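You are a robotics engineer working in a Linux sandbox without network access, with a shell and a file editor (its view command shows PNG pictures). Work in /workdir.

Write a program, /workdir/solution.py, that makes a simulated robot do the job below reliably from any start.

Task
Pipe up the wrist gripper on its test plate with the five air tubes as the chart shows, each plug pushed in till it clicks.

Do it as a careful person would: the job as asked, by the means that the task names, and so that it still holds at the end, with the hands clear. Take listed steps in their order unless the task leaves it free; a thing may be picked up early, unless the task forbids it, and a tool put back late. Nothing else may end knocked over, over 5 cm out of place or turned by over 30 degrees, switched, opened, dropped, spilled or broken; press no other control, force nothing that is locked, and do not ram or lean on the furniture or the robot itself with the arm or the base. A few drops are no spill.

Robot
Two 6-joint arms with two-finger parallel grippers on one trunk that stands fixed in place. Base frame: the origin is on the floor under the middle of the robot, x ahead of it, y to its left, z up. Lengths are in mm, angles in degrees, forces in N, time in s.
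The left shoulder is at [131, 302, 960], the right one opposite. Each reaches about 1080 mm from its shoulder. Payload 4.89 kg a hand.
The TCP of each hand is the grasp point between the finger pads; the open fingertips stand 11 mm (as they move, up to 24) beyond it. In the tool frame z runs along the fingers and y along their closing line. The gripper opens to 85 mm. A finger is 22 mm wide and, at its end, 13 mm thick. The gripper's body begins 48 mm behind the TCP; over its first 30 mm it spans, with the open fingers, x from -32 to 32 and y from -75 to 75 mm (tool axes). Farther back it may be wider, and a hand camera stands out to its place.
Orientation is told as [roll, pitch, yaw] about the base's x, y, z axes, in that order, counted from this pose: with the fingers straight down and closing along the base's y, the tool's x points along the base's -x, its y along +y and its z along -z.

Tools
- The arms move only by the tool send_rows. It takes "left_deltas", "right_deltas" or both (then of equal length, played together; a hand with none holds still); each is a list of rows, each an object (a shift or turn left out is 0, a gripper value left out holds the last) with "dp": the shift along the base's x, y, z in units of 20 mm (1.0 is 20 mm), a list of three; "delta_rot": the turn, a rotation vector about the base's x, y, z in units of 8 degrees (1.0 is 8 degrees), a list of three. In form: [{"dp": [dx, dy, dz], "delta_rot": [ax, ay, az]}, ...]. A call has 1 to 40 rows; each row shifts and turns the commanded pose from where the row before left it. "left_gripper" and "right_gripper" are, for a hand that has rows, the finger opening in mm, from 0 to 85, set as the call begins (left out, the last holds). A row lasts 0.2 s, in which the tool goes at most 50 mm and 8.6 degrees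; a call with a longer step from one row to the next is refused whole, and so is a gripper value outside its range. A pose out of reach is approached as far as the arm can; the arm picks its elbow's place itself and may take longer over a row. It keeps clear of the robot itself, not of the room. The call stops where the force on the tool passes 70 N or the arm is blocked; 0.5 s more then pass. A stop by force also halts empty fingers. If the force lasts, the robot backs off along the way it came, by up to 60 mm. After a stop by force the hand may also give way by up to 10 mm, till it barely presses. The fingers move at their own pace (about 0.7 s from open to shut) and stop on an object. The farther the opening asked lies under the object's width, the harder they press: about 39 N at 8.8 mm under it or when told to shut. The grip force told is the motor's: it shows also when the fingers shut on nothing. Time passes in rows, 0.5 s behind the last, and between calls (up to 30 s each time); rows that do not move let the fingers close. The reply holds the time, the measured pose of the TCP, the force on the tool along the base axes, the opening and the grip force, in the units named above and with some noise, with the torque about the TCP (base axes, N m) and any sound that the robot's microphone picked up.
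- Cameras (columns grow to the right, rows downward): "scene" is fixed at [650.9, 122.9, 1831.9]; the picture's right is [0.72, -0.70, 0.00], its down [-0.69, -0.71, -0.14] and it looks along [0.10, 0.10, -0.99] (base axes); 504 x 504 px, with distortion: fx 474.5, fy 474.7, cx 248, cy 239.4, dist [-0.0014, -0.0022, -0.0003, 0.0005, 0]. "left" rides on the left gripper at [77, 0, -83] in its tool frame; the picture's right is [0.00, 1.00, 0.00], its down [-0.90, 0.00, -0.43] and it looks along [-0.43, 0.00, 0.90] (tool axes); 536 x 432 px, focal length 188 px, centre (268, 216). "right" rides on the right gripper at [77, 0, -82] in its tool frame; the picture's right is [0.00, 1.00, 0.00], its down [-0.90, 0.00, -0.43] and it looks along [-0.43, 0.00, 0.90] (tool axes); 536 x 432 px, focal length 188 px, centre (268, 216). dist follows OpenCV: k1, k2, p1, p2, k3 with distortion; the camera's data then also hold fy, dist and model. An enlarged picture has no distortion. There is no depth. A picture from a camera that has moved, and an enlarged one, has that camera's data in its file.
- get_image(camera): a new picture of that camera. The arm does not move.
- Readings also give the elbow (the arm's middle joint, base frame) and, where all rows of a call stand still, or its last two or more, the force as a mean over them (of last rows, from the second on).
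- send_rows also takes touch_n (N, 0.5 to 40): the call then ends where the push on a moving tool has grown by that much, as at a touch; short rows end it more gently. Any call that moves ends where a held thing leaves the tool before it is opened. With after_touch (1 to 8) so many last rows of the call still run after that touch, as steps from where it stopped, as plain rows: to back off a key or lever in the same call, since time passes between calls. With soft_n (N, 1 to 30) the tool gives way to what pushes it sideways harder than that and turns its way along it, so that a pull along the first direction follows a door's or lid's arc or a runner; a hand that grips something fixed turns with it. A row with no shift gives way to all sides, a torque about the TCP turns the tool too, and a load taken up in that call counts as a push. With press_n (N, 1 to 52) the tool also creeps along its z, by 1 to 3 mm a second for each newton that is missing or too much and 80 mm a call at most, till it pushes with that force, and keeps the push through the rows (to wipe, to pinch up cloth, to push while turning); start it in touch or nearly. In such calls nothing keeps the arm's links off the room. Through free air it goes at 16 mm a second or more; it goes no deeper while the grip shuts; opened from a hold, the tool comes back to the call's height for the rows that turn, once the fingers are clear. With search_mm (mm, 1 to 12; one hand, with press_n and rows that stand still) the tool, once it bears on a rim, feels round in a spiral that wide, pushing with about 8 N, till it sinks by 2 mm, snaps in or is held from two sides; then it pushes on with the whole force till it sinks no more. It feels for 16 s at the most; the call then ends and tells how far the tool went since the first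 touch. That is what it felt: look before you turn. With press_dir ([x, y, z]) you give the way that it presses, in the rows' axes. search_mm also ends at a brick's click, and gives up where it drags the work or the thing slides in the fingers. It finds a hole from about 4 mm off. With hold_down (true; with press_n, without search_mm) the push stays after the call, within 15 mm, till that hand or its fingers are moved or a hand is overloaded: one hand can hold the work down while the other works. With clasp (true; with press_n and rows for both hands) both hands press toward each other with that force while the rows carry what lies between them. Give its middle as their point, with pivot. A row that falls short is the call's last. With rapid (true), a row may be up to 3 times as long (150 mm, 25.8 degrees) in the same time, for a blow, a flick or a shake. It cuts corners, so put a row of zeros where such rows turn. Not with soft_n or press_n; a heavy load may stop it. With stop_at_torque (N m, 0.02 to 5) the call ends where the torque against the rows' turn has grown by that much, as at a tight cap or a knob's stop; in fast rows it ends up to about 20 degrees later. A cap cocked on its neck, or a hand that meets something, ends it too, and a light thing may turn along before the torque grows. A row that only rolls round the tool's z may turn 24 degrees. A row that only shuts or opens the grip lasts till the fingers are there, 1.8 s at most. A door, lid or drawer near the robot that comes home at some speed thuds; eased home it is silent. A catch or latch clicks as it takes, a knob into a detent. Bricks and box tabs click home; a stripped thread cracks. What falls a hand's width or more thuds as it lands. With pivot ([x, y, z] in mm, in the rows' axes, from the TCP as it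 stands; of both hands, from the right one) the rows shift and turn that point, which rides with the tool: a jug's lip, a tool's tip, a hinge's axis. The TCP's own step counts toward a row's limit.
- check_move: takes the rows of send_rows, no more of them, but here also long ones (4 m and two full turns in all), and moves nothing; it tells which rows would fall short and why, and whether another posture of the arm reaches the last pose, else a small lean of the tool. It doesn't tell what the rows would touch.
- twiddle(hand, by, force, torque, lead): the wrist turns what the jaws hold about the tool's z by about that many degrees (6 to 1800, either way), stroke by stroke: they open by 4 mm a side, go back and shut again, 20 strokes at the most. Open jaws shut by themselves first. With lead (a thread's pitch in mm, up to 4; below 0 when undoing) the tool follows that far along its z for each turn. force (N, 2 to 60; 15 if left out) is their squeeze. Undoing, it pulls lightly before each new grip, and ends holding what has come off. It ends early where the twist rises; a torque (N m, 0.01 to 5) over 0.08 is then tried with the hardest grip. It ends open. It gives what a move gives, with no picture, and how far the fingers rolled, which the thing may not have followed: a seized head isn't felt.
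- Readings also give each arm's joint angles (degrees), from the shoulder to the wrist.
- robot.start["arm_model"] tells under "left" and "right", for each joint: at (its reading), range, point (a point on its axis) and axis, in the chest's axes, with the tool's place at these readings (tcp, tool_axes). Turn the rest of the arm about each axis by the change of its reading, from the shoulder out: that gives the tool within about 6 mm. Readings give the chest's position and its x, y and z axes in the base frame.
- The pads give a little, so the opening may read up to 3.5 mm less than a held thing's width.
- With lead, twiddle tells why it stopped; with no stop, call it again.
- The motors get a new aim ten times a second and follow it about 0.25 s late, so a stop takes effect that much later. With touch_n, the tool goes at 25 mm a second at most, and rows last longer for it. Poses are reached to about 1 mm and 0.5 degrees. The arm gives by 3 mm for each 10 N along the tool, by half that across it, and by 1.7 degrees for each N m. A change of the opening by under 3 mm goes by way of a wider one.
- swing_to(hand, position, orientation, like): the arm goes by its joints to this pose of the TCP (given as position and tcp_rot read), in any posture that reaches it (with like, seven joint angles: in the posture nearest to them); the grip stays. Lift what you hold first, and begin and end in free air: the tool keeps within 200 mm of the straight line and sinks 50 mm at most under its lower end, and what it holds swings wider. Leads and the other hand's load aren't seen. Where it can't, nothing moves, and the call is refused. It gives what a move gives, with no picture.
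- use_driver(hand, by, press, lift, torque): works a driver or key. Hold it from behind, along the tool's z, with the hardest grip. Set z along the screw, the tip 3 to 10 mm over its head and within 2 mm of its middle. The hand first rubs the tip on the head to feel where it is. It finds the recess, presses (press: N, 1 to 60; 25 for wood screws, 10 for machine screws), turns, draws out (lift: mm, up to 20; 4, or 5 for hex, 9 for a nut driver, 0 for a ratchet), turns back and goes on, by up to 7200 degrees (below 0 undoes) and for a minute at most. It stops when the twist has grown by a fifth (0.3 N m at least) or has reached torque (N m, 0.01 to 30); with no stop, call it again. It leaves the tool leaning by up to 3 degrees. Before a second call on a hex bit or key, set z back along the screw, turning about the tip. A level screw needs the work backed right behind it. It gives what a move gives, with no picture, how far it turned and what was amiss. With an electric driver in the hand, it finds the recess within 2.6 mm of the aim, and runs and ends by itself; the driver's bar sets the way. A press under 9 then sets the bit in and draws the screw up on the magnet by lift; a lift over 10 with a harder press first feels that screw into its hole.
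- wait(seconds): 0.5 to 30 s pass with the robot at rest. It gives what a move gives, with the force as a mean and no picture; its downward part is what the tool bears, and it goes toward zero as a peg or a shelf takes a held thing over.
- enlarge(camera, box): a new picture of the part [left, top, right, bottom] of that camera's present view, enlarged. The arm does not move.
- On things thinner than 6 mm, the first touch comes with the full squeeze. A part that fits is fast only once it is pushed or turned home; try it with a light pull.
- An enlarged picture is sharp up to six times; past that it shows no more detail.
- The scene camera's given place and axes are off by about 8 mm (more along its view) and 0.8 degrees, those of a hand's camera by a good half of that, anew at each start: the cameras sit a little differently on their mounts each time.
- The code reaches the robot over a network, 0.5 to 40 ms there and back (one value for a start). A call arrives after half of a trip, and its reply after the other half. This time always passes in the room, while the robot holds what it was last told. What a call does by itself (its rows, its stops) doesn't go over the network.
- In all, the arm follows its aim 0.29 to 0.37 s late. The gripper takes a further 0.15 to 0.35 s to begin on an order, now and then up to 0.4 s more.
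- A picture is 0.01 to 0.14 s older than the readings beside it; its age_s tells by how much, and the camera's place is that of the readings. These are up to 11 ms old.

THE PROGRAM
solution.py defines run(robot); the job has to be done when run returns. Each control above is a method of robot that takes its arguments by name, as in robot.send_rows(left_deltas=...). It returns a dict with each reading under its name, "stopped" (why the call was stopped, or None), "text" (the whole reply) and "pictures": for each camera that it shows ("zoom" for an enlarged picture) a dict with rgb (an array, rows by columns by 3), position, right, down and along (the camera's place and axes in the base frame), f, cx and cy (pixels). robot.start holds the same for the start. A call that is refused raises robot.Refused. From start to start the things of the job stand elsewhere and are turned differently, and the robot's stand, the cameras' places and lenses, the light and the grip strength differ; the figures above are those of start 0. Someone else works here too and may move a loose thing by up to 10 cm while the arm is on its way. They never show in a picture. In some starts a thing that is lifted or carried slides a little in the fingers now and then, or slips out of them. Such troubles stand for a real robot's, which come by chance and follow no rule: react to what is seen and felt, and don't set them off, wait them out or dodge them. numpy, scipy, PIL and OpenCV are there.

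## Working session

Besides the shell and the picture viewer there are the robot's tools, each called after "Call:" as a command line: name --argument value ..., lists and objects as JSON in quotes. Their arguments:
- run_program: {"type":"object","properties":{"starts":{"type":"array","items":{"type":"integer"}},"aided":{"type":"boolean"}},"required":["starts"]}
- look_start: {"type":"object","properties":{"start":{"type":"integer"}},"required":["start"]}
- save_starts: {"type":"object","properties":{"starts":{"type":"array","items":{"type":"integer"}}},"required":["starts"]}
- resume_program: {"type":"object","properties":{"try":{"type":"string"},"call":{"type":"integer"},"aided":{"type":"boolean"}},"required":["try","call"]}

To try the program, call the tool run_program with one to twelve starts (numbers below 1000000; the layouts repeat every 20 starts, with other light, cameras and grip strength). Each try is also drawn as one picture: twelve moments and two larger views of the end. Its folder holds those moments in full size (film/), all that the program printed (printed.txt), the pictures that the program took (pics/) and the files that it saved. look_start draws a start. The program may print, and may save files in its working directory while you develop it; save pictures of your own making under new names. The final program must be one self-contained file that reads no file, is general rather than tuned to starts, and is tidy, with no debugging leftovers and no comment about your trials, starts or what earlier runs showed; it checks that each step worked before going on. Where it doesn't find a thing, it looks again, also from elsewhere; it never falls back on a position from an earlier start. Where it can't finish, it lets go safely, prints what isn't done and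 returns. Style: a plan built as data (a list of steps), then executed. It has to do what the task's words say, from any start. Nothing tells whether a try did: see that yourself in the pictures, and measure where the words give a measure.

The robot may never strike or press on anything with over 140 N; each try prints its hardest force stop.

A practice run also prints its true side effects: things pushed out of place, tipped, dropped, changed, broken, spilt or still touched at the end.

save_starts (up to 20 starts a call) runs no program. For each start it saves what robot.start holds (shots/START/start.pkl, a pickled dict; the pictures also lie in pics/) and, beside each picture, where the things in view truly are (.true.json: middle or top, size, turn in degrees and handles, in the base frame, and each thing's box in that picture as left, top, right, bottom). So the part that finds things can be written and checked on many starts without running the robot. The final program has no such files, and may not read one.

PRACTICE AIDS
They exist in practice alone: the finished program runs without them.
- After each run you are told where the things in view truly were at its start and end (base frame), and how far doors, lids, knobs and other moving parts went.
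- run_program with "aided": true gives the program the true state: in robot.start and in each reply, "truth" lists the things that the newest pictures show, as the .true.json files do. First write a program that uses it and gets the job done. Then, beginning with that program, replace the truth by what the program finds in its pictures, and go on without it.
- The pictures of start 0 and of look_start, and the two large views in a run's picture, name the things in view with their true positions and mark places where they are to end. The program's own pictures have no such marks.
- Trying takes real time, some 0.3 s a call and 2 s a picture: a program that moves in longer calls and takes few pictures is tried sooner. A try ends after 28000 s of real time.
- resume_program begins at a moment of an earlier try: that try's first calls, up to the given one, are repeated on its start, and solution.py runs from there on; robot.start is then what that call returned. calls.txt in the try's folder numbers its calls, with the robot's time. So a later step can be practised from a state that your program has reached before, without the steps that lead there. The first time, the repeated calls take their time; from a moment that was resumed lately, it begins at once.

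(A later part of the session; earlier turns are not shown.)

```bash
cd /workdir && sed -n 1,310p src/e_job.py
```

```text
# Camera poses for the surveys: heading, tilt, spin about the line of sight, distance.
SURVEYS = {
    'left': [(0, 35, 0, 330), (0, 40, 60, 260), (30, 40, 0, 240), (0, 58, 0, 260), (-30, 40, 0, 240),
             (0, 40, -60, 260), (0, 45, 0, 230), (0, 20, 0, 160), (0, 15, 0, 260)],
    'right': [(10, 45, 0, 300), (35, 40, 0, 250), (20, 45, 50, 290), (20, 58, 0, 250), (20, 45, -50, 290)],
}
# Places from which the left camera overlooks the bench; the first two show all of it.
LOOKOUTS = np.array([(-135, 260, 320), (-135, -190, 320), (-110, 380, 360), (-170, -280, 380), (-190, 10, 330)], float)

FINGERTIP, FINGER_HALF_WIDTH = 23.6, 11.0
OPENING, TUBE_OPENING = 20.0, 12.0
LOW, HIGH = 0.8, 4.7  # the fingertips' clearance over a free bench, and over one on which tubes lie
LEANS = (0, 5, 10, 15)  # how far the hand may lean forward against a plug that it takes
LOOK_HEIGHT = 85.0
SHED_HEIGHT = 230.0  # no loop of tube that clings to a finger can follow it so high
STAND_OFF = 8.0
OVERDRIVE = 8.0  # so far beyond a stop the hand is sent, to push on it with some 25 N


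def box_points(low, high):
    return grid(*[np.linspace(a, b, int((b - a) / 9) + 2) for a, b in zip(low, high)]).reshape(-1, 3)


def hand_bulk(opening):
    """Points that fill the hand, in tool axes: fingers, knuckles, links, body, connector and camera."""
    finger, knuckle, link = opening / 2 + np.array([13, 33, 63])
    return np.concatenate([box_points(*box) for box in (
        ((-11, -finger, -13), (11, finger, FINGERTIP)), ((-13, -knuckle, -36), (13, knuckle, -13)),
        ((-14, -link, -95), (14, link, -36)), ((-38, -40, -160), (38, 40, -50)), ((-57, -25, -120), (-35, 25, -85)),
        ((62, -22, -117), (97, 22, -84)))])


HANDS = {opening: hand_bulk(opening) for opening in (OPENING, TUBE_OPENING)}


@dataclass
class Grasp:
    arm: Arm
    position: np.ndarray
    axes: np.ndarray
    lean: float
    slack: float  # how much higher the fingers would still take hold


@dataclass
class Pull:
    """A way to move a tube's loose end: pinch the tube at point, take it to goal and turn it by twist."""
    cost: float
    colour: str
    point: np.ndarray
    yaw: float
    goal: np.ndarray
    twist: float
    plug: Plug  # where its plug should then lie


def count_near(point, others, distance):
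    return sum(np.linalg.norm((point - other)[:2]) < distance for other in others)


def other_colours(colour):
    return [other for other in COLOURS if other != colour]


class Job:
    def __init__(self, robot):
        self.robot, self.frame = robot, Frame()
        self.left, self.right = (Arm(robot, name, self.frame) for name in ('left', 'right'))
        self.arms = [self.left]  # those whose cameras are calibrated
        self.entered = {}  # port: the colour of the plug that sticks in it
        self.clicked = set()
        self.last_seen = {}  # colour: place
        self.pinched = []  # places at which tubes have been pulled
        self.mouth = np.zeros(3)  # of the present step's port
        self.leans = LEANS  # those with which the hand reaches it
        self.random = np.random.default_rng(0)

    # Getting one's bearings

    def locate_rig(self):
        picture = self.robot.start['pictures']['scene']
        for attempt in range(4):
            places = spot_rig(picture)
            self.frame.origin, yaw = places[min(max(attempt - 1, 0), len(places) - 1)]
            self.frame.axes = turn(0, 0, yaw)
            self.right.park()
            try:
                self.left.mount = np.zeros(6)
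                return survey(self.left, SURVEYS['left'], rig_too=True)
            except Trouble as trouble:
                print(f'Looking for the rig again: {trouble}.')
                self.left.park()
                picture = self.robot.get_image(camera='scene')['pictures']['scene']
        raise Trouble('the rig was not found')

    def calibrate_right(self):
        self.left.park()
        try:
            survey(self.right, SURVEYS['right'], rig_too=False)
            self.arms.append(self.right)
        except Trouble as trouble:
            print(f'Going on with one hand: {trouble}.')
        self.right.park()

    def ports_of(self, colour):
        return [port for port, other in self.entered.items() if other == colour]

    def plugged_boxes(self, colour=None):
        return [(PORTS[port] - (32, 7, 7), PORTS[port] + (0, 7, 7))
                for port in (self.ports_of(colour) if colour else self.entered)]

    def is_clear(self, position, axes, opening=OPENING):
        return not within(position + HANDS[opening] @ axes.T, [*RIG.values(), *BEYOND, *self.plugged_boxes()], 3.0).any()

    # Finding plugs

    def overlook(self, lookout, middle=None):
        axes = attitude(tilt=8)
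        self.left.travel(lookout - axes @ Arm.CAMERA_PLACE, axes, rest=1, grip=85)
        return self.left.look(np.array([lookout[0] + 120, lookout[1] if middle is None else middle, BENCH]), 1.5)

    def loose_plugs(self, view, colour):
        fingers = [(view.position + (70, low, -110), view.position + (110, low + 45, -20)) for low in (-80, 35)]
        screens = [*RIG.values(), *BEYOND, *self.plugged_boxes(colour), *fingers]
        plugs = spot_plugs([view], colour, (0, view.position[1]), (240, 330), [BENCH + RADIUS], screens)
        return [plug for plug in plugs if len(trace_tube(view, colour, plug.at(-31), plug.yaw + 180)) > 4]

    def search(self, colour, tried):
        """Overlooks the bench from one place after another until it sees the loose plugs of a colour.

        What was tried in vain counts for less each time. Gives the likeliest plugs and the view that shows them.
        """
        side, best = self.last_seen.get(colour, LOOKOUTS[0])[1], (-1,)
        for count, lookout in enumerate([*sorted(LOOKOUTS[:2], key=lambda place: abs(place[1] - side)), *LOOKOUTS[2:]]):
            view = self.overlook(lookout)
            ranks = [(plug.score - 0.2 * count_near(plug.front, tried, 15), plug) for plug in self.loose_plugs(view, colour)]
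            ranks = sorted((rank for rank in ranks if rank[0] > 0.5), key=lambda rank: -rank[0])
            plugs = [plug for _, plug in ranks[:2 - len(self.ports_of(colour))]]
            best = max(best, (ranks[0][0] if ranks else 0, plugs, view), key=lambda sighting: sighting[0])
            if best[0] > (0.5 if count else 0.9):
                self.last_seen[colour] = best[1][0].front
                break
        return best[1:]

    def close_views(self, plug, axes):
        """Two views of a plug from close above it, the second from where the hand goes down."""
        arm, above = self.left, plug.at(HOLD) + (0, 0, LOOK_HEIGHT + 18)
        aside = sorted((above + 100 * side * axes[:, 1] + (0, 0, 25) for side in (1, -1)),
                       key=lambda place: abs(abs(place[1]) - 250))
        aside = [place for place in aside if self.is_clear(place, axes) and arm.reaches(place, axes)]
        arm.travel(aside[0] if aside else above + axes @ (70, 0, -30), axes, rest=1, grip=OPENING)
        first = arm.look(plug.at(HOLD), 2.5)
        arm.move(above, rest=1)
        return [first, arm.look(plug.at(HOLD), 2.5)]

    def measure(self, views, plug, colour):
        """The exact pose of the plug that was spotted, or None if there is none."""
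        heights = BENCH + RADIUS + np.arange(0, 43, 6)
        guesses = spot_plugs(views, colour, plug.at(HOLD)[:2], (55, 55), heights, self.plugged_boxes(colour))
        for guess in sorted(guesses, key=lambda guess: np.linalg.norm(guess.front - plug.front)):
            fitted, match = fit_plug(guess, views, colour)
            sighted = views[-1].onto(fitted.at(HOLD), BENCH + RADIUS)
            if (match > 0.5 and np.linalg.norm(sighted - plug.at(HOLD)) < 45 and abs(fitted.pitch) < 35
                    and 2 < fitted.at(HOLD)[2] - BENCH < 60):
                if fitted.at(HOLD)[2] < BENCH + RADIUS + 1 and abs(fitted.pitch) < 8:
                    return Plug(sighted - HOLD * heading(fitted.yaw), fitted.yaw)
                return fitted
        return None

    # Taking hold

    def barrel_grasp(self, plug, clearance=LOW):
        """The most upright way for the left hand to take a plug by its barrel, or None."""
        for lean in self.leans:
            tilt = np.radians(plug.pitch + lean)
            axes = attitude(plug.yaw, plug.pitch + lean)
            room = max(plug.at(HOLD)[2] - BENCH, RADIUS) - clearance - FINGER_HALF_WIDTH * abs(np.sin(tilt))
            depth = min(room / np.cos(tilt), 6.1)  # how far the fingertips reach past the plug's axis
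            position = plug.at(HOLD) + (depth - FINGERTIP) * axes[:, 2]
            if depth > 0.5 and self.is_clear(position, axes) and self.left.reaches(position + LOOK_HEIGHT * Z, axes):
                return Grasp(self.left, position, axes, lean, depth - 1.3)
        return None

    def tube_grasp(self, arm, point, yaw):
        """A way to pinch a tube, or None."""
        for lean, depth in ((0, 26), (0, 10), (7, 10)):
            axes = attitude(wrap(yaw, 180), lean)
            height = max(BENCH + 0.5 + 0.12 * lean, point[2] - depth)
            position = np.r_[point[:2], height] - FINGERTIP * axes[:, 2]
            if self.is_clear(position, axes, TUBE_OPENING) and arm.reaches(position + LOOK_HEIGHT * Z, axes):
                return Grasp(arm, position, axes, lean, point[2] - height)
        return None

    def take(self, grasp, opening, widths):
        """Goes down by feel, shuts the fingers, and checks by their gap that they hold the right thing."""
        arm, hover = grasp.arm, grasp.position + 18 * Z
        arm.move(hover + 30 * Z, grasp.axes, grip=opening)
        arm.move(hover, step=15, rest=1)
        arm.settle_at(hover, 1.0)
        arm.nudge(-16.5 * Z, step=5, rest=2, touch_n=8)
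        for _ in range(4):
            error = grasp.position - arm.pose[0]
            if arm.force[2] > 4 or abs(error[2]) < 0.4:
                break
            arm.nudge(np.clip(error, -2, 2), rest=2)
        if arm.pose[0][2] - grasp.position[2] > max(grasp.slack, 0.6):
            raise Trouble('the fingers met something on the way down')
        if arm.force[2] > 4:
            arm.nudge((0.3 * arm.force[2] + 0.4) * Z)
        if not widths[0] < arm.grip(0) < widths[1]:
            raise Trouble(f'the fingers shut to {arm.width} mm')

    @staticmethod
    def let_go(arm, opening=OPENING, height=CLEAR_HEIGHT):
        if arm.width < opening - 2:
            arm.grip(opening)
        if arm.aim[0][2] < height:
            arm.move([*arm.aim[0][:2], height], step=25)

    def pick(self, spotted, colour):
        """Takes a plug by its barrel and gives its pose, or None if a closer look shows no plug there."""
        views = self.close_views(spotted, self.barrel_grasp(spotted).axes)
        plug = self.measure(views, spotted, colour)
        if plug:
            crowded = clutter(views, plug.at(HOLD), plug.yaw, (-12, 13), (10, 28), np.min) > 0.025
            grasp = (crowded and self.barrel_grasp(plug, HIGH)) or self.barrel_grasp(plug)
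            if not grasp:
                raise Trouble('the hand does not get at the plug')
            self.take(grasp, OPENING, (11, 15.4))
        return plug

    # Freeing plugs that can't be taken where they lie

    def free_course(self, colour, plugs, view):
        """The course of a tube from the tip of a loose plug on, as far as it is free to move, or None."""
        ports, length = self.ports_of(colour), int(TUBE_LENGTHS[colour] / PACE)
        legs = [trace_tube(view, colour, plug.at(-31), plug.yaw + 180) for plug in plugs if plug.score > 0.8]
        if ports and not legs:  # the loose end doesn't show, so the tube is followed from its port
            course = trace_tube(view, colour, PORTS[ports[0]] - 40 * X, 180.0)
            legs = [course[-3::-1]] if len(course) > 0.75 * length else []
        if ports or len(legs) == 2:  # each leg ends at the bend, unless it has to make up for the other one
            legs = [leg[:max(length // 2 - 1, 0 if ports else length - 5 - len(other))] for leg, other in zip(legs, legs[::-1])]
        legs = [np.r_[leg[0] + np.arange(PLUG_POINTS, 0, -1)[:, None] * (leg[0] - leg[2]) / 2, leg] for leg in legs]
        return np.concatenate([leg[::way] for leg, way in zip(legs, (1, -1))]) if legs else None

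    def covering_tubes(self, colour, course, view):
        """The free courses of the loose tubes that lie on top of this one. Lifting it would take them along."""
        exposed = course[3:PLUG_POINTS + 17] if self.ports_of(colour) else course[3:-3]
        gaps = interruptions(view, colour, exposed)
        if len(exposed) < PLUG_POINTS + 14:  # it was lost from sight early
            gaps = np.r_[gaps, course[-1:]]
        others = [other for other in other_colours(colour)
                  if len(self.ports_of(other)) < 2 and (room_map(view, [other])(gaps) < 7).any()]
        return {other: theirs for other, theirs in self.courses_of(others, view).items() if cdist(theirs, gaps).min() < 30}

    def courses_of(self, colours, view):
        """The free courses of those of these tubes that show clearly, by colour."""
        courses = {}
        for colour in colours:
            plugs = [plug for plug in self.loose_plugs(view, colour) if plug.score > 0.8][:2 - len(self.ports_of(colour))]
            if plugs and plugs[0].score > 0.9:
                self.last_seen[colour] = plugs[0].front
                courses[colour] = self.free_course(colour, plugs, view)
        return courses

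    def pulls(self, colour, course, views, waiting):
        """Draws ways to take a tube to a free place, and rates them. One that is waiting is to stay well aside."""
        def nearness(points, margin):
            return ramp(room(points), margin, 0).mean(-1)

        def sweeping(starts, ends):
            tracks = np.linspace(starts, ends, 14, axis=1)
            return np.linalg.norm(ends - starts, axis=-1) * (
                3 * nearness(tracks, 16) + 8 * ramp(hanging(tracks), 20, 0).mean(-1)
                + 2 * within(tracks, obstacles, 8).mean(-1))

        yaws, room = bearing(np.gradient(course, axis=0)), room_map(views[0], other_colours(colour))
        hanging = room_map(views[0], [other for other in other_colours(colour) if self.ports_of(other)])
        anchors, obstacles = [PORTS[port] - 30 * X for port in self.ports_of(colour)], [RIG['plate'], *self.plugged_boxes()]
        crowding = np.full(len(course), np.inf)
        for i in range(PLUG_POINTS + 1, len(course) - (1 if anchors else PLUG_POINTS + 1), 2):
            if any(self.tube_grasp(arm, course[i], yaws[i]) for arm in self.arms):
                share = clutter(views, course[i], yaws[i], (-14, 15), (6, 21), np.mean)
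                crowding[i] = 1500 * share + 200 * ramp(share, 0.01, 0.05) + 150 * count_near(course[i], self.pinched, 20)
        indices = self.random.integers(len(course), size=20000)
        ways, distances, twists = self.random.uniform((-180, 30, -50), (180, 220, 50), (len(indices), 3)).T
        goals = course[indices] + distances[:, None] * heading(ways)
        pushed = (heading(ways) @ course.T).max(1) - (heading(ways) * course[indices]).sum(1)
        costs = crowding[indices] + sweeping(course[indices], goals) + 0.8 * np.maximum(pushed - 50, 0)
        costs[~within(goals, [WORK_AREA])] = np.inf
        for anchor in anchors:
            leash = 0.9 * (TUBE_LENGTHS[colour] - PACE * (indices - PLUG_POINTS))
            costs[np.linalg.norm(goals - anchor, axis=1) > leash] = np.inf
        chosen = np.argsort(costs + self.random.uniform(0, 150, len(costs)))[:min(900, np.isfinite(costs).sum())]
        if not len(chosen):
            return []
        indices, goals, twists = indices[chosen], goals[chosen], twists[chosen]
        after = after_pulls(course, anchors, indices, goals - course[indices], twists)
        barrel, before = after[:, 1], np.broadcast_to(course[[2, -2]], (len(after), 2, 3))
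        costs = (costs[chosen] + 0.1 * distances[chosen] + 0.3 * np.abs(twists) + sweeping(before[:, 0], barrel)
                 + 600 * nearness(after, 30) + 250 * nearness(after[:, :4], 45) + 120 * ramp(room(after).min(-1), 20, 8)
                 + 30 * within(after, obstacles + BEYOND, 8).sum(-1) + 120 * within(barrel, obstacles, 45)
                 + 2 * np.maximum(-270 - after[..., 0].min(-1), 0) + 0.3 * np.abs(barrel[:, 0] + 20)
                 + waiting * (300 * ramp(np.abs(after[..., 1]), 260, 160).mean(-1)
                              + 40 * within(after, [LANE], 25).sum(-1)))
        if not anchors:  # the two legs have to stay apart
            gaps = np.linalg.norm(after[:, :6, None] - after[:, None, -7:], axis=-1)
            costs += (sweeping(before[:, 1], after[:, -1]) + 8 * np.maximum(42 - gaps[:, 1].min(-1), 0)
                      + 10 * np.maximum(15 - gaps.min((1, 2)), 0))
        return [Pull(cost, colour, course[i], yaws[i], goal, twist, Plug(points[0], bearing(points[0] - points[2])))
```

```bash
cd /workdir && sed -n 310,620p src/e_job.py; cat dev1.py; cat ed.py; cat mk.sh; cat lg.sh
```

```text
        return [Pull(cost, colour, course[i], yaws[i], goal, twist, Plug(points[0], bearing(points[0] - points[2])))
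                for cost, i, goal, twist, points in zip(costs, indices, goals, twists, after)
                if within(points[0], [HANDY_AREA])]

    def choose_pull(self, pulls, wanted):
        """The best of the pulls that a hand can make, and its grasp."""
        for pull in sorted(pulls, key=lambda pull: pull.cost):
            if pull.colour == wanted and not self.barrel_grasp(pull.plug):
                continue
            grasps = [grasp for arm in self.arms for grasp in [self.tube_grasp(arm, pull.point, pull.yaw)] if grasp]
            for grasp in sorted(grasps, key=lambda grasp: grasp.lean):
                way = [(grasp.position + 15 * Z + share * (pull.goal - pull.point),
                        turn(0, 0, share * pull.twist) @ grasp.axes) for share in (0.25, 0.5, 0.75, 1)]
                if (all(self.is_clear(*pose, TUBE_OPENING) for pose in way)
                        and grasp.arm.reaches(pull.goal + CLEAR_HEIGHT * Z, way[-1][1])):
                    return pull, grasp
        return None, None

    def drag(self, wanted, courses, view):
        """Pinches one of these tubes and pulls it to a free place. Tells whether it found a way."""
        middle = np.concatenate(list(courses.values()))[:, 1].mean()
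        views = [view, self.overlook(view.position - 130 * np.sign(view.position[1]) * Y, middle)]
        pull, grasp = self.choose_pull([pull for colour, course in courses.items() for pull in self.pulls(
            colour, raise_course(course, views, colour), views, colour != wanted)], wanted)
        if not pull:
            return False
        self.pinched.append(pull.point)
        arm, axes = grasp.arm, turn(0, 0, pull.twist) @ grasp.axes
        if arm is self.right:
            self.left.park()
        try:
            arm.travel(grasp.position + LOOK_HEIGHT * Z, grasp.axes, rest=1, grip=TUBE_OPENING)
            found = fit_tube(arm.look(pull.point, 2.5), pull.colour, pull.point, pull.yaw)
            grasp = found and self.tube_grasp(arm, *found)
            if not grasp:
                raise Trouble('the tube is no longer there')
            self.take(grasp, TUBE_OPENING, (0.8, 5.5))
            arm.nudge(15 * Z)
            start = arm.aim[0]
            if arm.move(np.r_[pull.goal[:2], start[2]], axes, step=15, touch_n=10):
                arm.nudge(-11 * Z, step=10, touch_n=5)
            else:  # the tube has come taut
                arm.nudge(0.3 * (start - arm.aim[0]), step=15)
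            self.last_seen[pull.colour] = pull.plug.front
        finally:
            self.let_go(arm, TUBE_OPENING, SHED_HEIGHT if self.entered else CLEAR_HEIGHT)
            if arm is self.right:
                arm.park()
        return True

    def clear_lane(self, wanted, view):
        """Pulls a tube aside that would be buried under those that go in before it. Tells whether it did."""
        courses = self.courses_of([other for other in other_colours(wanted) if not self.ports_of(other)], view)
        courses = {colour: course for colour, course in courses.items()
                   if len(course) > 20 and within(course[[2, -2]], [LANE]).any()}
        return bool(courses) and self.drag(wanted, courses, view)

    def make_room(self, wanted):
        for _ in range(3):
            try:
                if not self.clear_lane(wanted, self.overlook(LOOKOUTS[1], LOOKOUTS[1][1] + 40)):
                    return
            except Trouble as trouble:
                print(f'Clearing the bench in front of the rig: {trouble}.')

    def inner_first(self, plugs):
        """Of a tube's two loose plugs the one next to the port is to go in first: the other then trails outside."""
        if len(plugs) == 2:
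            first, second = (plug.front for plug in plugs)
            if ((second - first) @ plugs[0].axes[:, 1]) * ((first + second) / 2 - self.mouth)[1] < 0:
                return plugs[::-1]
        return plugs

    def fetch(self, colour):
        """Ends with a plug of this colour in the left hand, and gives its pose as it was taken."""
        tried = []
        for attempt in range(9):
            plugs, view = self.search(colour, tried)
            plugs = self.inner_first(plugs)
            options = [plug for plug, other in zip(plugs, plugs[::-1]) if self.barrel_grasp(plug)
                       and count_near(plug.front, tried, 15) < 2 and (plug is plugs[0] or attempt > 3)
                       and (plug is other or np.linalg.norm(plug.at(HOLD) - other.at(HOLD)) > 25)]
            course = self.free_course(colour, options or plugs, view)
            covering = self.covering_tubes(colour, course, view) if course is not None and attempt < 4 else {}
            try:
                if attempt < 3 and self.clear_lane(colour, view) or (
                        course is not None and (covering or not options)
                        and self.drag(colour, {colour: course, **covering}, view)):
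                    tried = []
                elif options:
                    tried.append(options[0].front)
                    plug = self.pick(options[0], colour)
                    if plug:
                        return plug
                elif plugs:
                    tried += [plug.front for plug in plugs]
                else:
                    break
            except Trouble as trouble:
                print(f'Taking the {colour} tube: {trouble}.')
                tried += tried[-1:]
                self.let_go(self.left)
        raise Trouble(f'no {colour} plug could be taken')

    # Plugging in

    def carry(self, position, axes=None, step=25, **options):
        arrived = self.left.move(position, axes, step=step, **options)
        if self.left.width < 10:
            raise Trouble('the plug slipped out of the fingers')
        if not arrived:
            raise Trouble('the hand was stopped on its way')

    @staticmethod
    def hand_pose(held, tip):
        """The hand's pose that lays a held plug level along the ports, its stem's tip at a point."""
        return tip - turn(0, held.pitch, 0) @ held.at(STEM_LENGTH), attitude(tilt=-held.pitch)

    def cruising_height(self, port):
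        """The height at which the hand takes a plug over the tubes that are in, to a port."""
        return max(PORTS[other][2] for other in (port, *self.entered)) + 43

    def bring(self, held, port):
        """Carries a plug to the front of a port. It comes in from the side, so that the other end lags behind."""
        position, axes = self.hand_pose(held, PORTS[port] - STAND_OFF * X)
        here, height = self.left.pose[0], self.cruising_height(port)
        corner = np.array([position[0] - 12, here[1], height])
        self.carry((*here[:2], max(height, here[2] + 45)), step=15)
        if self.left.reaches(corner + 20 * X, axes):
            self.carry(corner, axes)
        self.carry((corner[0], position[1], height), axes)
        self.carry(position + 25 * Z, step=15)
        self.carry(position, step=5, touch_n=12)

    def check_hold(self, held, colour):
        """Measures how the plug sits between the fingers now (hand axes: forward, left, up)."""
        arm = self.left
        view = arm.look(arm.pose[0] + arm.pose[1] @ DOWN @ held.at(-6), 6)
        view.position, view.axes = arm.camera(np.zeros(3), DOWN)
        fitted, match = fit_held(held, view, colour)
        if match < 0.5 or not -24 < fitted.pitch < 14:
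            raise Trouble('the plug has slid too far in the fingers')
        shift = (fitted.at(STEM_LENGTH) - held.at(STEM_LENGTH)) * (1, 0, 1)
        sight = unit((held.at(STEM_LENGTH) - view.position) * (1, 0, 1))
        across = shift - (shift @ sight) * sight  # one view tells little about depth
        if np.linalg.norm(across) < 1.2 and np.linalg.norm(shift) < 4 and abs(fitted.pitch - held.pitch) < 3.5:
            return Plug(held.front + across, 0.0, held.pitch)
        return Plug(fitted.front * (1, 0, 1), 0.0, fitted.pitch)

    def enter(self, held, colour, port):
        """Lines the plug up with a port and puts its stem in. Gives the hand's place at which the stem entered."""
        arm, mouth = self.left, PORTS[port]
        for attempt in range(3):
            for _ in range(3):
                held, before = self.check_hold(held, colour), held
                position, axes = self.hand_pose(held, mouth)
                if not arm.reaches(position + 25 * X, axes):
                    raise Trouble('the plug has turned too far in the fingers')
                if np.linalg.norm(held.at(STEM_LENGTH) - before.at(STEM_LENGTH)) < 3:
                    break
                self.carry(position - STAND_OFF * X, axes, step=5)
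            self.carry(position - 4 * X, axes, step=5, rest=1)
            arm.settle_at(position - 4 * X, (1.0, 0.4, 0.4))
            self.carry(arm.aim[0] + 8 * X, step=2, rest=2)
            if attempt and arm.force[0] < -9:
                arm.nudge(-5 * X, step=2)
                arm.nudge(0 * X, rest=4, press_n=4, press_dir=list(self.frame.axes[:, 0]), search_mm=5)
                arm.move(arm.aim[0] + (arm.aim[1] - axes) @ DOWN @ held.at(STEM_LENGTH), axes, rest=2)
            if (arm.pose[0] - position)[0] > 1.5 and arm.force[0] > -9:
                return position
            self.carry(arm.aim[0] + (position[0] - STAND_OFF - arm.aim[0][0]) * X, step=3)
            self.carry(position - STAND_OFF * X, axes)
        raise Trouble('the stem did not find the bore')

    def push(self, port, depth):
        """Pushes along the port till the hand is sent to depth, listens for the click, and lets go."""
        arm, clicks = self.left, self.left.clicks
        arm.nudge((depth - arm.pose[0][0]) * X, step=2, rest=2)
        arm.nudge((0.15 * arm.force[0] - 0.5) * X, step=3)
        if arm.clicks > clicks:
            self.clicked.add(port)
        self.let_go(arm)

    def lay_down(self, port, side):
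        """Lays what the left hand holds on the bench beside the rig."""
        arm, axes = self.left, attitude(50 * side)
        spot, height = np.array([-60, 200 * side, BENCH + FINGERTIP + 3]), self.cruising_height(port)
        arm.move((arm.aim[0][0] - 5, arm.aim[0][1], max(height, arm.aim[0][2])), step=10)
        arm.move((*spot[:2], height), axes, step=25)
        arm.move(spot + 25 * Z, step=25)
        arm.move(spot, step=5, touch_n=5)

    def seat_gaps(self, ports):
        """How far the barrels in these ports stand off their mouths; None for one that doesn't show."""
        middle = np.mean([PORTS[port] for port in ports], 0) - 15 * X
        views = []
        for side in (1, -1):
            self.left.travel(middle + (-10, 50 * side, 120), DOWN, rest=1, grip=85)
            views.append(self.left.look(middle, 2.5 if len(ports) == 1 else 1.5))
        gaps = {}
        for port in ports:
            fits = [fit_plug(Plug(PORTS[port] - gap * X, 0.0), views, self.entered[port]) for gap in (0, 8)]
            plug, match = max(fits, key=lambda fit: fit[1])
            offset = PORTS[port] - plug.front
            gaps[port] = offset[0] if match > 0.35 and np.linalg.norm(offset[1:]) < 4 else None
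        return gaps

    def press_home(self, port):
        """Pushes a plug that sticks in its port home by its tail, with the fingers nearly shut round the tube."""
        arm, gap = self.left, self.seat_gaps([port])[port]
        if gap is None or gap > STEM_LENGTH:
            del self.entered[port]
            raise Trouble('the plug is not in its port')
        home = PORTS[port] + (-29.2 - FINGER_HALF_WIDTH, 0, 17.5)
        start = home - (gap + 4) * X
        arm.travel(start + 30 * Z, DOWN, grip=20)
        arm.move(start, step=5, touch_n=10)
        arm.settle_at(start, 0.7)
        arm.grip(9)
        self.push(port, home[0] + OVERDRIVE)
        if port not in self.clicked:
            gap = self.seat_gaps([port])[port]
            if gap is None or gap > 1.5:
                raise Trouble('the plug did not click')
            self.clicked.add(port)

    def connect(self, colour, port):
        if port not in self.entered:
            self.mouth = PORTS[port]
            self.leans = [lean for lean in LEANS if self.left.reaches(self.mouth + (13, 0, 18), attitude(tilt=lean))]
            plug = self.fetch(colour)
            position, axes = self.left.pose
            forward, _, up = (axes @ DOWN).T @ plug.axes[:, 0]
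            held = Plug((axes @ DOWN).T @ (plug.front - position) * (1, 0, 1), 0.0, np.degrees(np.arctan2(up, forward)))
            try:
                self.bring(held, port)
                position = self.enter(held, colour, port)
            except Trouble:
                if self.left.width > 1.5:
                    self.lay_down(port, np.sign(plug.front[1]))
                raise
            self.entered[port] = colour
            self.push(port, position[0] + STEM_LENGTH + OVERDRIVE)
        if port not in self.clicked:
            self.press_home(port)

    def inspect(self):
        """Looks over all plugs, and strikes off those that are no longer home. Tubes may hide one that is."""
        def is_off(gap):
            return self.left.pops + self.right.pops > 0 if gap is None else gap > 3

        for height in sorted({PORTS[port][2] for port in self.clicked}):
            gaps = self.seat_gaps([port for port in PORTS if port in self.clicked and PORTS[port][2] == height])
            for port, gap in gaps.items():
                if is_off(gap) and is_off(self.seat_gaps([port])[port]):
                    self.clicked.remove(port)

    # The whole job

    def open_steps(self, steps):
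        return [(colour, port) for colour, port in steps if port not in self.clicked]

    def execute(self, steps):
        """Does the steps in order; one that fails is tried again after the others."""
        for _ in range(3):
            failed = set()
            for colour, port in self.open_steps(steps):
                try:
                    if colour not in failed:
                        self.connect(colour, port)
                except (Trouble, self.robot.Refused) as trouble:
                    print(f'The {colour} tube to {port}: {trouble}.')
                    failed.add(colour)
                    self.let_go(self.left)

    def finish(self):
        for arm in (self.right, self.left):
            self.let_go(arm)
            arm.park()


def run(robot):
    job, steps = Job(robot), [step for stage in PLAN for step in stage]
    try:
        job.locate_rig()
        job.calibrate_right()
        job.make_room(steps[0][0])
        for stage in PLAN:
            job.execute(stage)
        job.inspect()
        for _ in range(2):
            if job.open_steps(steps):
                job.execute(steps)
                job.inspect()
    except (Trouble, robot.Refused) as trouble:
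        print(f'Stopping: {trouble}.')
    finally:
        job.finish()
    for colour, port in job.open_steps(steps):
        print(f'Not done: the {colour} tube to {port}.')


# ---------------- development wrapper
import pickle, time
np.set_printoptions(precision=1, suppress=True, linewidth=200)
MAXT, MAXBAD, GIVEUP = 1150, 7, True
STATE = {'n': 0, 'truth': [], 't': 0}
_print = print
LOG = open('log.txt', 'w')
def log(*a): _print(*a, file=LOG, flush=True)
class Abort(BaseException): pass
def print(*a):
    _print(f"[{STATE['t']:.0f}s n{STATE['n']}]", *a); log('!!', *a); STATE['bad'] = STATE.get('bad', 0) + 1
def true_plugs(frame, colour, yaw=None):
    out = []
    for t in STATE['truth']:
        if t['name'] == colour + ' tube plug':
            y = t['yaw'] + 90 - turn_vector(frame.axes)[2]
            if yaw is not None and abs((y - yaw + 180) % 360 - 180) > 90: y += 180
            p = Plug(frame.axes.T @ (np.array(t['centre'], float) - frame.origin), (y + 180) % 360 - 180, t['tilt'] - 90)
            p.front = p.at(8); out.append(p)
    return out
def save(kind, **data):
    STATE['n'] += 1
    def pack(v):
        if isinstance(v, View): return dict(rgb=v.rgb.astype(np.uint8), f=v.f, cx=v.centre[0], cy=v.centre[1], position=v.position, axes=v.axes, bench=v.bench_colour)
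        if isinstance(v, Plug): return dict(front=v.front, yaw=v.yaw, pitch=v.pitch)
        if isinstance(v, list): return [pack(x) for x in v]
        return v
    job = STATE['job']
    data['truth'] = {c: pack(true_plugs(job.frame, c)) for c in COLOURS}
    data['entered'] = dict(job.entered)
    pickle.dump({k: pack(v) for k, v in data.items()}, open(f"{STATE['n']:03d}_{kind}.pkl", 'wb'))
    return STATE['n']
def fmt(p): return 'None' if p is None else f'({p.front[0]:.1f},{p.front[1]:.1f},{p.front[2]:.1f}) y{p.yaw:.0f} p{p.pitch:.1f}'
def short(ps): return ' '.join(f'({p.front[0]:.0f},{p.front[1]:.0f},{p.front[2]:.0f},y{p.yaw:.0f}' + (f',s{p.score:.2f})' if p.score else ')') for p in ps)
class Spy:
    def __init__(s, robot): s.r = robot; s.start = robot.start; s.Refused = robot.Refused; STATE['calls'] = 0
    def __getattr__(s, name):
        def call(**kw):
            rep = getattr(s.r, name)(**kw); STATE['calls'] += 1
            if 'truth' in rep and rep.get('pictures'): STATE['truth'] = rep['truth']
            if 't' in rep: STATE['t'] = rep['t']
            if rep.get('stopped'): log('      STOP', STATE['t'], 'call', STATE['calls'], rep['stopped'][:110])
            for line in rep['text'].split('\n'):
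                if 'heard' in line and 'snap' not in line: log('      ', line)
            return rep
        return call
def hook(cls, name):
    def deco(f):
        old = getattr(cls, name); setattr(cls, name, lambda *a, **k: f(old, *a, **k))
    return deco
def ghook(name):
    def deco(f):
        old = globals()[name]; globals()[name] = lambda *a, **k: f(old, *a, **k)
    return deco
@hook(Job, '__init__')
def _(old, s, robot): STATE['job'] = s; old(s, robot)
@hook(Job, 'calibrate_right')
def _(old, s):
    old(s); log('rig', s.frame.origin, turn_vector(s.frame.axes), 'mounts', s.left.mount, s.right.mount, s.left.bench_colour, s.right.bench_colour, 't', STATE['t'])
    pickle.dump((s.frame.origin, s.frame.axes, s.left.mount, s.right.mount, s.left.bench_colour, s.right.bench_colour), open('calib.pkl', 'wb'))
@hook(Job, 'connect')
def _(old, s, colour, port):
    STATE['colour'] = colour; log(colour, port, 't', STATE['t'], 'call', STATE['calls'])
    try: old(s, colour, port)
    except Trouble as e:
        if 'could be taken' in str(e) and GIVEUP: print(colour, port, e); raise Abort
        raise
@hook(Job, 'loose_plugs')
def _(old, s, view, colour):
    if STATE.get('quiet'): return old(s, view, colour)
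    if STATE['t'] > MAXT or STATE.get('bad', 0) > MAXBAD: raise Abort
    est = old(s, view, colour); n = save('over', view=view, colour=colour, ests=est)
    tr = [p for p in true_plugs(s.frame, colour) if all(np.linalg.norm(p.front - PORTS[k]) > 20 for k in s.entered)]
    log('  ', n, 'over', short(est), '| true', short(tr))
    return est
@hook(Job, 'measure')
def _(old, s, views, plug, colour):
    est = old(s, views, plug, colour)
    tr = min(true_plugs(s.frame, colour, (est or plug).yaw), key=lambda p: np.linalg.norm(p.front - plug.front), default=None)
    n = save('close', views=views, colour=colour, plug=plug, est=est, true=tr)
    log('  ', n, 'close', fmt(est), '| true', fmt(tr), 'crowd %.3f' % clutter(views, est.at(HOLD), est.yaw, (-12, 13), (10, 28), np.min) if est else '')
    return est
@hook(Job, 'take')
def _(old, s, g, *a):
    try: old(s, g, *a)
    finally: log('      take', g.arm.name, 'lean', g.lean, 'at', g.position, 'err', g.arm.pose[0] - g.position, 'w', g.arm.width, 'slack %.1f' % g.slack)
@ghook('raise_course')
def _(old, course, views, colour):
    r = old(course, views, colour); n = save('course', views=views, colour=colour, courses=[r])
    log('  ', n, 'course', colour, len(r), round(r[:, 2].max())); return r
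@hook(Job, 'choose_pull')
def _(old, s, *a):
    p, g = old(s, *a)
    log('      pull', len(a[0]), p and f'{p.colour} {g.arm.name} cost {p.cost:.0f} {p.point} -> {p.goal[:2]} twist {p.twist:.0f} plug {short([p.plug])}'); return p, g
@hook(Job, 'covering_tubes')
def _(old, s, *a):
    r = old(s, *a)
    if r: log('      covering', list(r))
    return r
@hook(Job, 'courses_of')
def _(old, s, *a):
    STATE['quiet'] = True; r = old(s, *a); STATE['quiet'] = False
    return r
@hook(Job, 'drag')
def _(old, s, wanted, courses, view):
    if wanted not in courses: log('      LANE', list(courses))
    return old(s, wanted, courses, view)
@ghook('fit_tube')
def _(old, view, colour, point, yaw):
    r = old(view, colour, point, yaw); n = save('tube', view=view, colour=colour, point=point, yaw=yaw); log('  ', n, 'tube', point, round(yaw), r); return r
@ghook('fit_held')
def _(old, held, view, colour):
    est, match = old(held, view, colour)
    job = STATE['job']; position, axes = job.left.pose; up = axes @ DOWN
    p = min(true_plugs(job.frame, colour), key=lambda p: np.linalg.norm(p.at(-8) - position - 18 * axes[:, 2]), default=None); tr = None
    if p is not None:
        tr = Plug(up.T @ (p.at(-8) - position), 0, p.pitch - np.degrees(np.arcsin(up[2, 0]))); tr.front = tr.at(8)
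    n = save('held', view=view, colour=colour, held=held, true=tr, est=est, pose=job.left.pose, tag='', local=True)
    log('  ', n, 'held', fmt(held), '| est', fmt(est), '%.2f' % match, '| true', fmt(tr), 'w', job.left.width)
    return est, match
@hook(Arm, 'move')
def _(old, s, *a, **k):
    before = s.pose[0]; r = old(s, *a, **k)
    if k.get('step') == 2 and k.get('rest') == 2: log('      push by %.1f to' % (s.pose[0] - before)[0], s.pose[0], 'F', s.force, 'clicks', s.clicks)
    if 'search_mm' in k: print('search', s.pose[0], s.force)
    if 'out of reach' in s.reply['text']: print('REACH', s.name, a[0], s.pose[0])
    return r
@hook(Job, 'seat_gaps')
def _(old, s, ports):
    STATE['views'] = []; r = old(s, ports); n = save('seat', views=STATE['views'], colour='', ports=ports)
    log('  ', n, 'gaps', {k: None if v is None else round(float(v), 1) for k, v in r.items()}); return r
@hook(Arm, 'look')
def _(old, s, *a):
    v = old(s, *a); STATE.setdefault('views', []).append(v); del STATE['views'][:-2]; return v
real_run = run
def run(robot):
    t = time.time()
    try: real_run(Spy(robot))
    except Abort: _print('ABORT')
    _print('clicked', len(STATE['job'].clicked), 'heard', STATE['job'].left.clicks, 'real', round(time.time() - t), 'cpu', round(time.process_time()))
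class F:
    def __init__(s,path): s.path=path; s.s=open(path).read()
    def rep(s,old,new):
        assert s.s.count(old)==1,(s.s.count(old),old); s.s=s.s.replace(old,new); s.save()
    def between(s,a,b,new):
        i=s.s.index(a);j=s.s.index(b,i);s.s=s.s[:i]+new+s.s[j:]; s.save()
    def add(s,t): s.s=s.s.rstrip('\n')+'\n\n\n'+t.strip('\n')+'\n\n\n'; s.save()
    def save(s): open(s.path,'w').write(s.s)
A,B,C,D,E,DEV=[F(p) for p in ('src/a_head.py','src/b_arm.py','src/c_rig.py','src/d_plug.py','src/e_job.py','dev1.py')]
cd /workdir; cat src/[a-e]_*.py > core.py; cat core.py $1 > solution.py; python3 -c "import solution"
grep -v "push by\|held\| tube \[\| course \|^rig" runs/$1*start$2/log.txt | grep -v "take left lean [05] at.*w 1[34]\|take.* w [23]\.[0-9]" | sed 's/-26.0//g; s/,-26,/,/g; s/stopped in row/row/; s/: the force on the tool changed.*//; s/  */ /g' | cut -c1-${3:-140}
```

```bash
cd /workdir && for s in 30 33; do echo "=== $s"; sh lg.sh 020 $s 170; done
```

```text
=== 30
 LANE ['green']
 pull 889 green left cost 595 [-109.9 -74.4 -29. ] -> [-168.7 -282.9] twist 47 plug (-113,-110,y39)
 LANE ['green']
 pull 492 green left cost 449 [-151.7 -120.2 -29. ] -> [-179. -63.2] twist -7 plug (-124,-265,y-28)
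 LANE ['green']
 pull 730 green left cost 380 [-170.9 -60.2 -27. ] -> [-159.1 -225.4] twist -20 plug (-114,-219,y1)
yellow RIGHT OPEN t 142.5 call 87
 7 over (198,180,y0,s1.05) | true (193,183,y9) (199,146,y9)
 8 close (193.5,182.9,-24.7) y9 p0.3 | true (193.4,182.6,-26.1) y9 p0.0 crowd 0.031
 take left lean 10 at [174.3 180. -3.1] err [-0.5 -0. -0.2] w 14.0 slack 0.3
!! The yellow tube to RIGHT OPEN: the plug slipped out of the fingers.
red RIGHT GRIP t 185.0 call 115
 10 over (90,261,y0,s1.10) (86,298,y0,s1.09) | true (85,300,y4) (88,262,y4)
 LANE ['yellow']
 pull 826 yellow left cost 389 [-86.6 78.2 -29. ] -> [-115.3 194.3] twist -48 plug (-54,199,y7)
 13 over (88,261,y0,s1.10) (84,298,y0,s1.08) | true (85,300,y4) (88,262,y4)
 LANE ['yellow']
 pull 844 yellow left cost 357 [-142.6 72.2 -31. ] -> [-177.6 164.8] twist 32 plug (-116,157,y-3)
 16 over (88,260,y0,s1.10) (88,299,y0,s1.08) | true (85,300,y4) (88,262,y4)
 17 close (87.4,262.3,) y4 p0.0 | true (87.5,262.0,-26.1) y4 p0.0 crowd 0.000
red A t 291.4 call 185
 19 over (-61,240,y45,s1.10) | true (-60,241,y48)
 covering ['yellow']
 LANE ['yellow']
 pull 626 yellow left cost 645 [-204.3 176.3 -25. ] -> [-56.2 292.9] twist 19 plug (18,232,y-36)
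 22 over (-5,259,y60,s1.15) | true (-3,260,y55)
 covering ['yellow']
 pull 1620 red left cost 47 [-151.4 113.2 -21. ] -> [-44.8 0.9] twist 16 plug (57,342,y107)
 26 over (-23,210,y60,s1.12) | true (-23,208,y56)
 covering ['yellow']
 LANE ['yellow']
 pull 761 yellow left cost 152 [-75.8 230.5 -31. ] -> [123.4 313.1] twist -33 plug (-72,205,y-125)
!! REACH left [np.float64(123.40484654918527), np.float64(313.121233285549), 230.0] [124.4 314.6 213.3]
 29 over (130,261,y45,s1.08) | true (128,259,y42)
 covering ['yellow']
 pull 1297 red left cost 109 [-41.9 110. -31. ] -> [-84.7 53.1] twist -12 plug (-48,124,y-25)
 33 over (67,196,y45,s1.19) | true (67,194,-27,y38)
 pull 770 red left cost 141 [-108.2 77.4 -27. ] -> [-167.7 110.8] twist 6 plug (-34,157,y-7)
 36 over (-71,188,y45,s1.15) | true (-71,189,y45)
 37 close (-70.4,189.7,) y45 p0.0 | true (-70.8,189.2,-26.1) y45 p0.0 crowd 0.000
yellow RIGHT OPEN t 498.1 call 309
 39 over (-32,218,y-135,s1.20) (-4,177,y-120,s1.14) (94,313,y45,s0.78) (65,279,y-120,s0.73) | true (-31,219,y-135) (-2,180,y-120)
 40 close (-30.6,218.8,) y-135 p0.0 | true (-31.1,218.8,-26.1) y-135 p0.0 crowd 0.001
yellow B t 546.4 call 337
 42 over (-37,123,y60,s1.13) | true (-38,122,y61)
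 43 close (-38.3,121.3,) y62 p0.0 | true (-37.7,121.5,-26.1) y61 p0.0 crowd 0.016
 take left lean 10 at [-47.2 104.8 -7. ] err [ 0.2 0. -0.1] w 14.3 slack 3.1
green LEFT GRIP t 591.3 call 367
 45 over (-116,-231,y0,s1.11) (-123,-290,y-15,s1.10) | true (-116,-231,y-0) (-124,-292,y-20)
 46 close (-116.1,-231.4,) y0 p0.0 | true (-115.8,-231.4,-26.1) y-0 p0.0 crowd 0.000
green C t 633.1 call 395
 48 over (-88,-196,y-60,s1.09) | true (-89,-195,y-62)
 49 close (-88.9,-194.1,) y-62 p0.0 | true (-89.0,-194.5,-26.1) y-62 p0.0 crowd 0.014
black LEFT OPEN t 678.0 call 425
 51 over (156,-278,y-15,s1.02) (168,-242,y-15,s1.00) | true (165,-240,y-15) (156,-277,y-15)
 pull 250 black left cost 34 [ -26.2 -233.7 -31. ] -> [-160.4 -288.6] twist 5 plug (58,-233,y5)
 54 over (30,-295,y0,s1.09) (36,-235,y0,s0.99) | true (36,-232,y5) (27,-294,y3)
 55 close (36.6,-232.0,) y3 p0.0 | true (36.2,-231.8,-26.1) y5 p0.0 crowd 0.007
black D t 753.7 call 471
 57 over (-41,-210,y-60,s0.95) | true (-41,-206,y-54)
 58 close (-41.0,-205.9,) y-53 p0.0 | true (-41.1,-206.0,-26.1) y-54 p0.0 crowd 0.000
blue AIR t 794.3 call 500
 60 over (-18,341,y15,s1.17) (-26,361,y0,s1.15) | true (-27,364,y3) (-21,340,y12)
 61 close (-20.8,339.6,) y12 p0.0 | true (-20.6,340.2,-26.1) y12 p0.0 crowd 0.215
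 STOP 808.1 call 512 row 6 (left hand)
blue P t 836.1 call 530
 63 over (-6,227,y75,s1.06) | true (-3,227,y70)
 64 close (-2.3,227.6,) y66 p0.0 | true (-2.7,227.0,-25.8) y70 p-5.0 crowd 0.007
 66 gaps {'LEFT OPEN': None, 'LEFT GRIP': -0.1, 'RIGHT GRIP': 0.3, 'RIGHT OPEN': 0.3}
 67 gaps {'AIR': -0.7, 'P': -0.3, 'A': 0.7, 'B': 1.2, 'C': 0.6, 'D': None}
=== 33
yellow RIGHT OPEN t 52.3 call 33
 1 over (-45,94,y0,s1.10) (-50,132,y0,s1.07) | true (-51,134,y6) (-47,96,y6)
 2 close (-47.3,96.8,) y7 p0.0 | true (-47.2,96.0,-25.8) y6 p0.0 crowd 0.008
red RIGHT GRIP t 92.1 call 61
 4 over (91,255,y-30,s1.04) (108,290,y-30,s1.04) | true (107,293,y-26) (91,258,y-26)
 covering ['blue']
 pull 1435 red left cost 29 [ -0.1 297.8 -29. ] -> [-119.5 185.1] twist 33 plug (4,195,y4)
 8 over (-10,186,y0,s1.06) (90,298,y15,s1.06) | true (85,296,y10) (-13,187,y4)
 covering ['blue']
 pull 1631 red left cost 71 [-80.3 183.3 -29. ] -> [ 14.9 259.8] twist 33 plug (76,309,y40)
 12 over (98,303,y0,s0.96) | true (94,306,y6) (75,290,y26)
 13 close (93.8,305.8,-25.1) y6 p-1.1 | true (94.3,306.2,-25.8) y6 p0.0 crowd 0.152
 STOP 171.3 call 111 row 5 (left hand)
 take left lean 0 at [ 78.8 304.1 -4.5] err [ 0.3 -0.6 9. ] w 20.1 slack 2.0
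!! Taking the red tube: the fingers met something on the way down.
 14 over (94,303,y0,s0.96) | true (94,306,y6) (75,290,y26)
 15 over | true (94,306,y6) (75,290,y26)
 covering ['blue']
 pull 1396 blue left cost 155 [-139.5 226.9 -31. ] -> [-178.9 367.3] twist 17 plug (-80,418,y34)
 19 over (96,305,y0,s1.03) | true (92,306,y2) (75,290,y26)
 20 close (92.3,305.7,) y2 p0.0 | true (92.4,305.7,-25.8) y2 p0.0 crowd 0.220
 STOP 222.4 call 144 row 5 (left hand)
 take left lean 0 at [ 76.8 305.1 -4.7] err [ 1.1 -0.3 9.6] w 19.8 slack 1.0
!! Taking the red tube: the fingers met something on the way down.
 21 over (94,304,y0,s1.05) | true (92,306,y2) (74,290,y26)
 22 over | true (92,306,y2) (74,290,y26)
 pull 762 red left cost 91 [-69.4 306.5 -31. ] -> [-163.7 344.5] twist 15 plug (12,334,y-7)
 25 over (6,302,y15,s1.06) (-3,348,y0,s1.06) | true (-3,347,y-5) (2,300,y10)
 26 close (2.1,299.6,) y10 p0.0 | true (2.3,299.6,-25.8) y10 p0.0 crowd 0.000
yellow B t 297.8 call 195
 28 over (-53,139,y45,s1.17) | true (-54,140,y45)
 29 close (-53.6,139.3,) y45 p0.0 | true (-53.6,139.8,-25.8) y45 p0.0 crowd 0.004
red A t 344.1 call 226
 31 over (-49,221,y60,s1.06) | true (-47,222,y56)
 32 close (-46.7,221.6,) y57 p0.0 | true (-47.0,221.7,-25.8) y56 p0.0 crowd 0.000
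green LEFT GRIP t 386.6 call 254
 34 over (195,-189,y0,s1.08) (198,-228,y0,s1.03) | true (191,-188,y0) (194,-226,y4)
 covering ['black']
 pull 732 black left cost 102 [ -66.8 -182.9 -29. ] -> [-164.7 -310.6] twist -38 plug (59,-297,y13)
 38 over (196,-189,y0,s1.07) (200,-228,y0,s1.02) | true (191,-188,y0) (194,-226,y4)
 pull 257 green left cost 52 [ -18. -244.5 -31. ] -> [-150.4 -205.5] twist -31 plug (89,-201,y-4)
 41 over (55,-266,y-15,s1.10) (72,-183,y0,s1.07) | true (70,-184,y-4) (53,-264,y-10)
 42 close (70.4,-185.0,) y-4 p0.0 | true (70.4,-184.2,-25.8) y-4 p0.0 crowd 0.000
green C t 514.7 call 327
 44 over (-26,-198,y-45,s1.00) | true (-28,-198,y-48)
 45 close (-28.0,-197.8,) y-48 p0.0 | true (-28.2,-197.8,-25.8) y-48 p0.0 crowd 0.000
black LEFT OPEN t 553.5 call 353
 47 over (24,-329,y0,s1.02) (24,-361,y-30,s1.00) (7,-338,y-15,s0.88) | true (6,-329,y178) (5,-350,-23,y150)
 pull 142 black left cost 28 [-124.7 -322.6 -29. ] -> [-115.7 -185.2] twist -9 plug (10,-286,y-33)
 STOP 582.8 call 371 row 2 (left hand)
 50 over (3,-275,y-30,s1.08) (-40,-313,y-60,s1.02) | true (-14,-264,y147) (-48,-297,y122)
 51 close (-0.9,-273.2,) y-35 p0.0 | true (-0.7,-273.1,-25.8) y-33 p0.0 crowd 0.000
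black D t 630.0 call 401
 53 over (-52,-214,y-60,s0.89) | true (-51,-211,y-52)
 54 over | true (-51,-211,y-52)
 55 close (-49.9,-211.7,) y-52 p0.0 | true (-50.6,-211.2,-25.8) y-52 p0.0 crowd 0.000
blue AIR t 677.1 call 434
 57 over (-98,419,y15,s0.94) (-81,407,y15,s0.88) | true (-93,420,y13) (-86,408,y20)
 pull 646 blue left cost 146 [-188.5 359.1 -31. ] -> [-105.3 245.9] twist 15 plug (-41,357,y59)
 60 over (-28,329,y45,s1.14) (-103,388,y75,s1.11) | true (-103,384,y70) (-28,329,y44)
 61 close (-28.0,328.6,) y45 p0.0 | true (-27.9,328.7,-25.8) y44 p0.0 crowd 0.000
blue P t 750.8 call 479
 63 over (-19,229,y75,s1.11) (-2,37,y-15,s0.67) | true (-21,228,-25,y78)
 64 close (-20.2,227.9,-25.6) y74 p-2.8 | true (-20.8,228.0,-25.5) y78 p-5.0 crowd 0.001
 66 gaps {'LEFT OPEN': 0.3, 'LEFT GRIP': -0.3, 'RIGHT GRIP': 0.2, 'RIGHT OPEN': 0.7}
 67 gaps {'AIR': -0.5, 'P': -0.5, 'A': 0.7, 'B': 1.2, 'C': 1.1, 'D': None}
```

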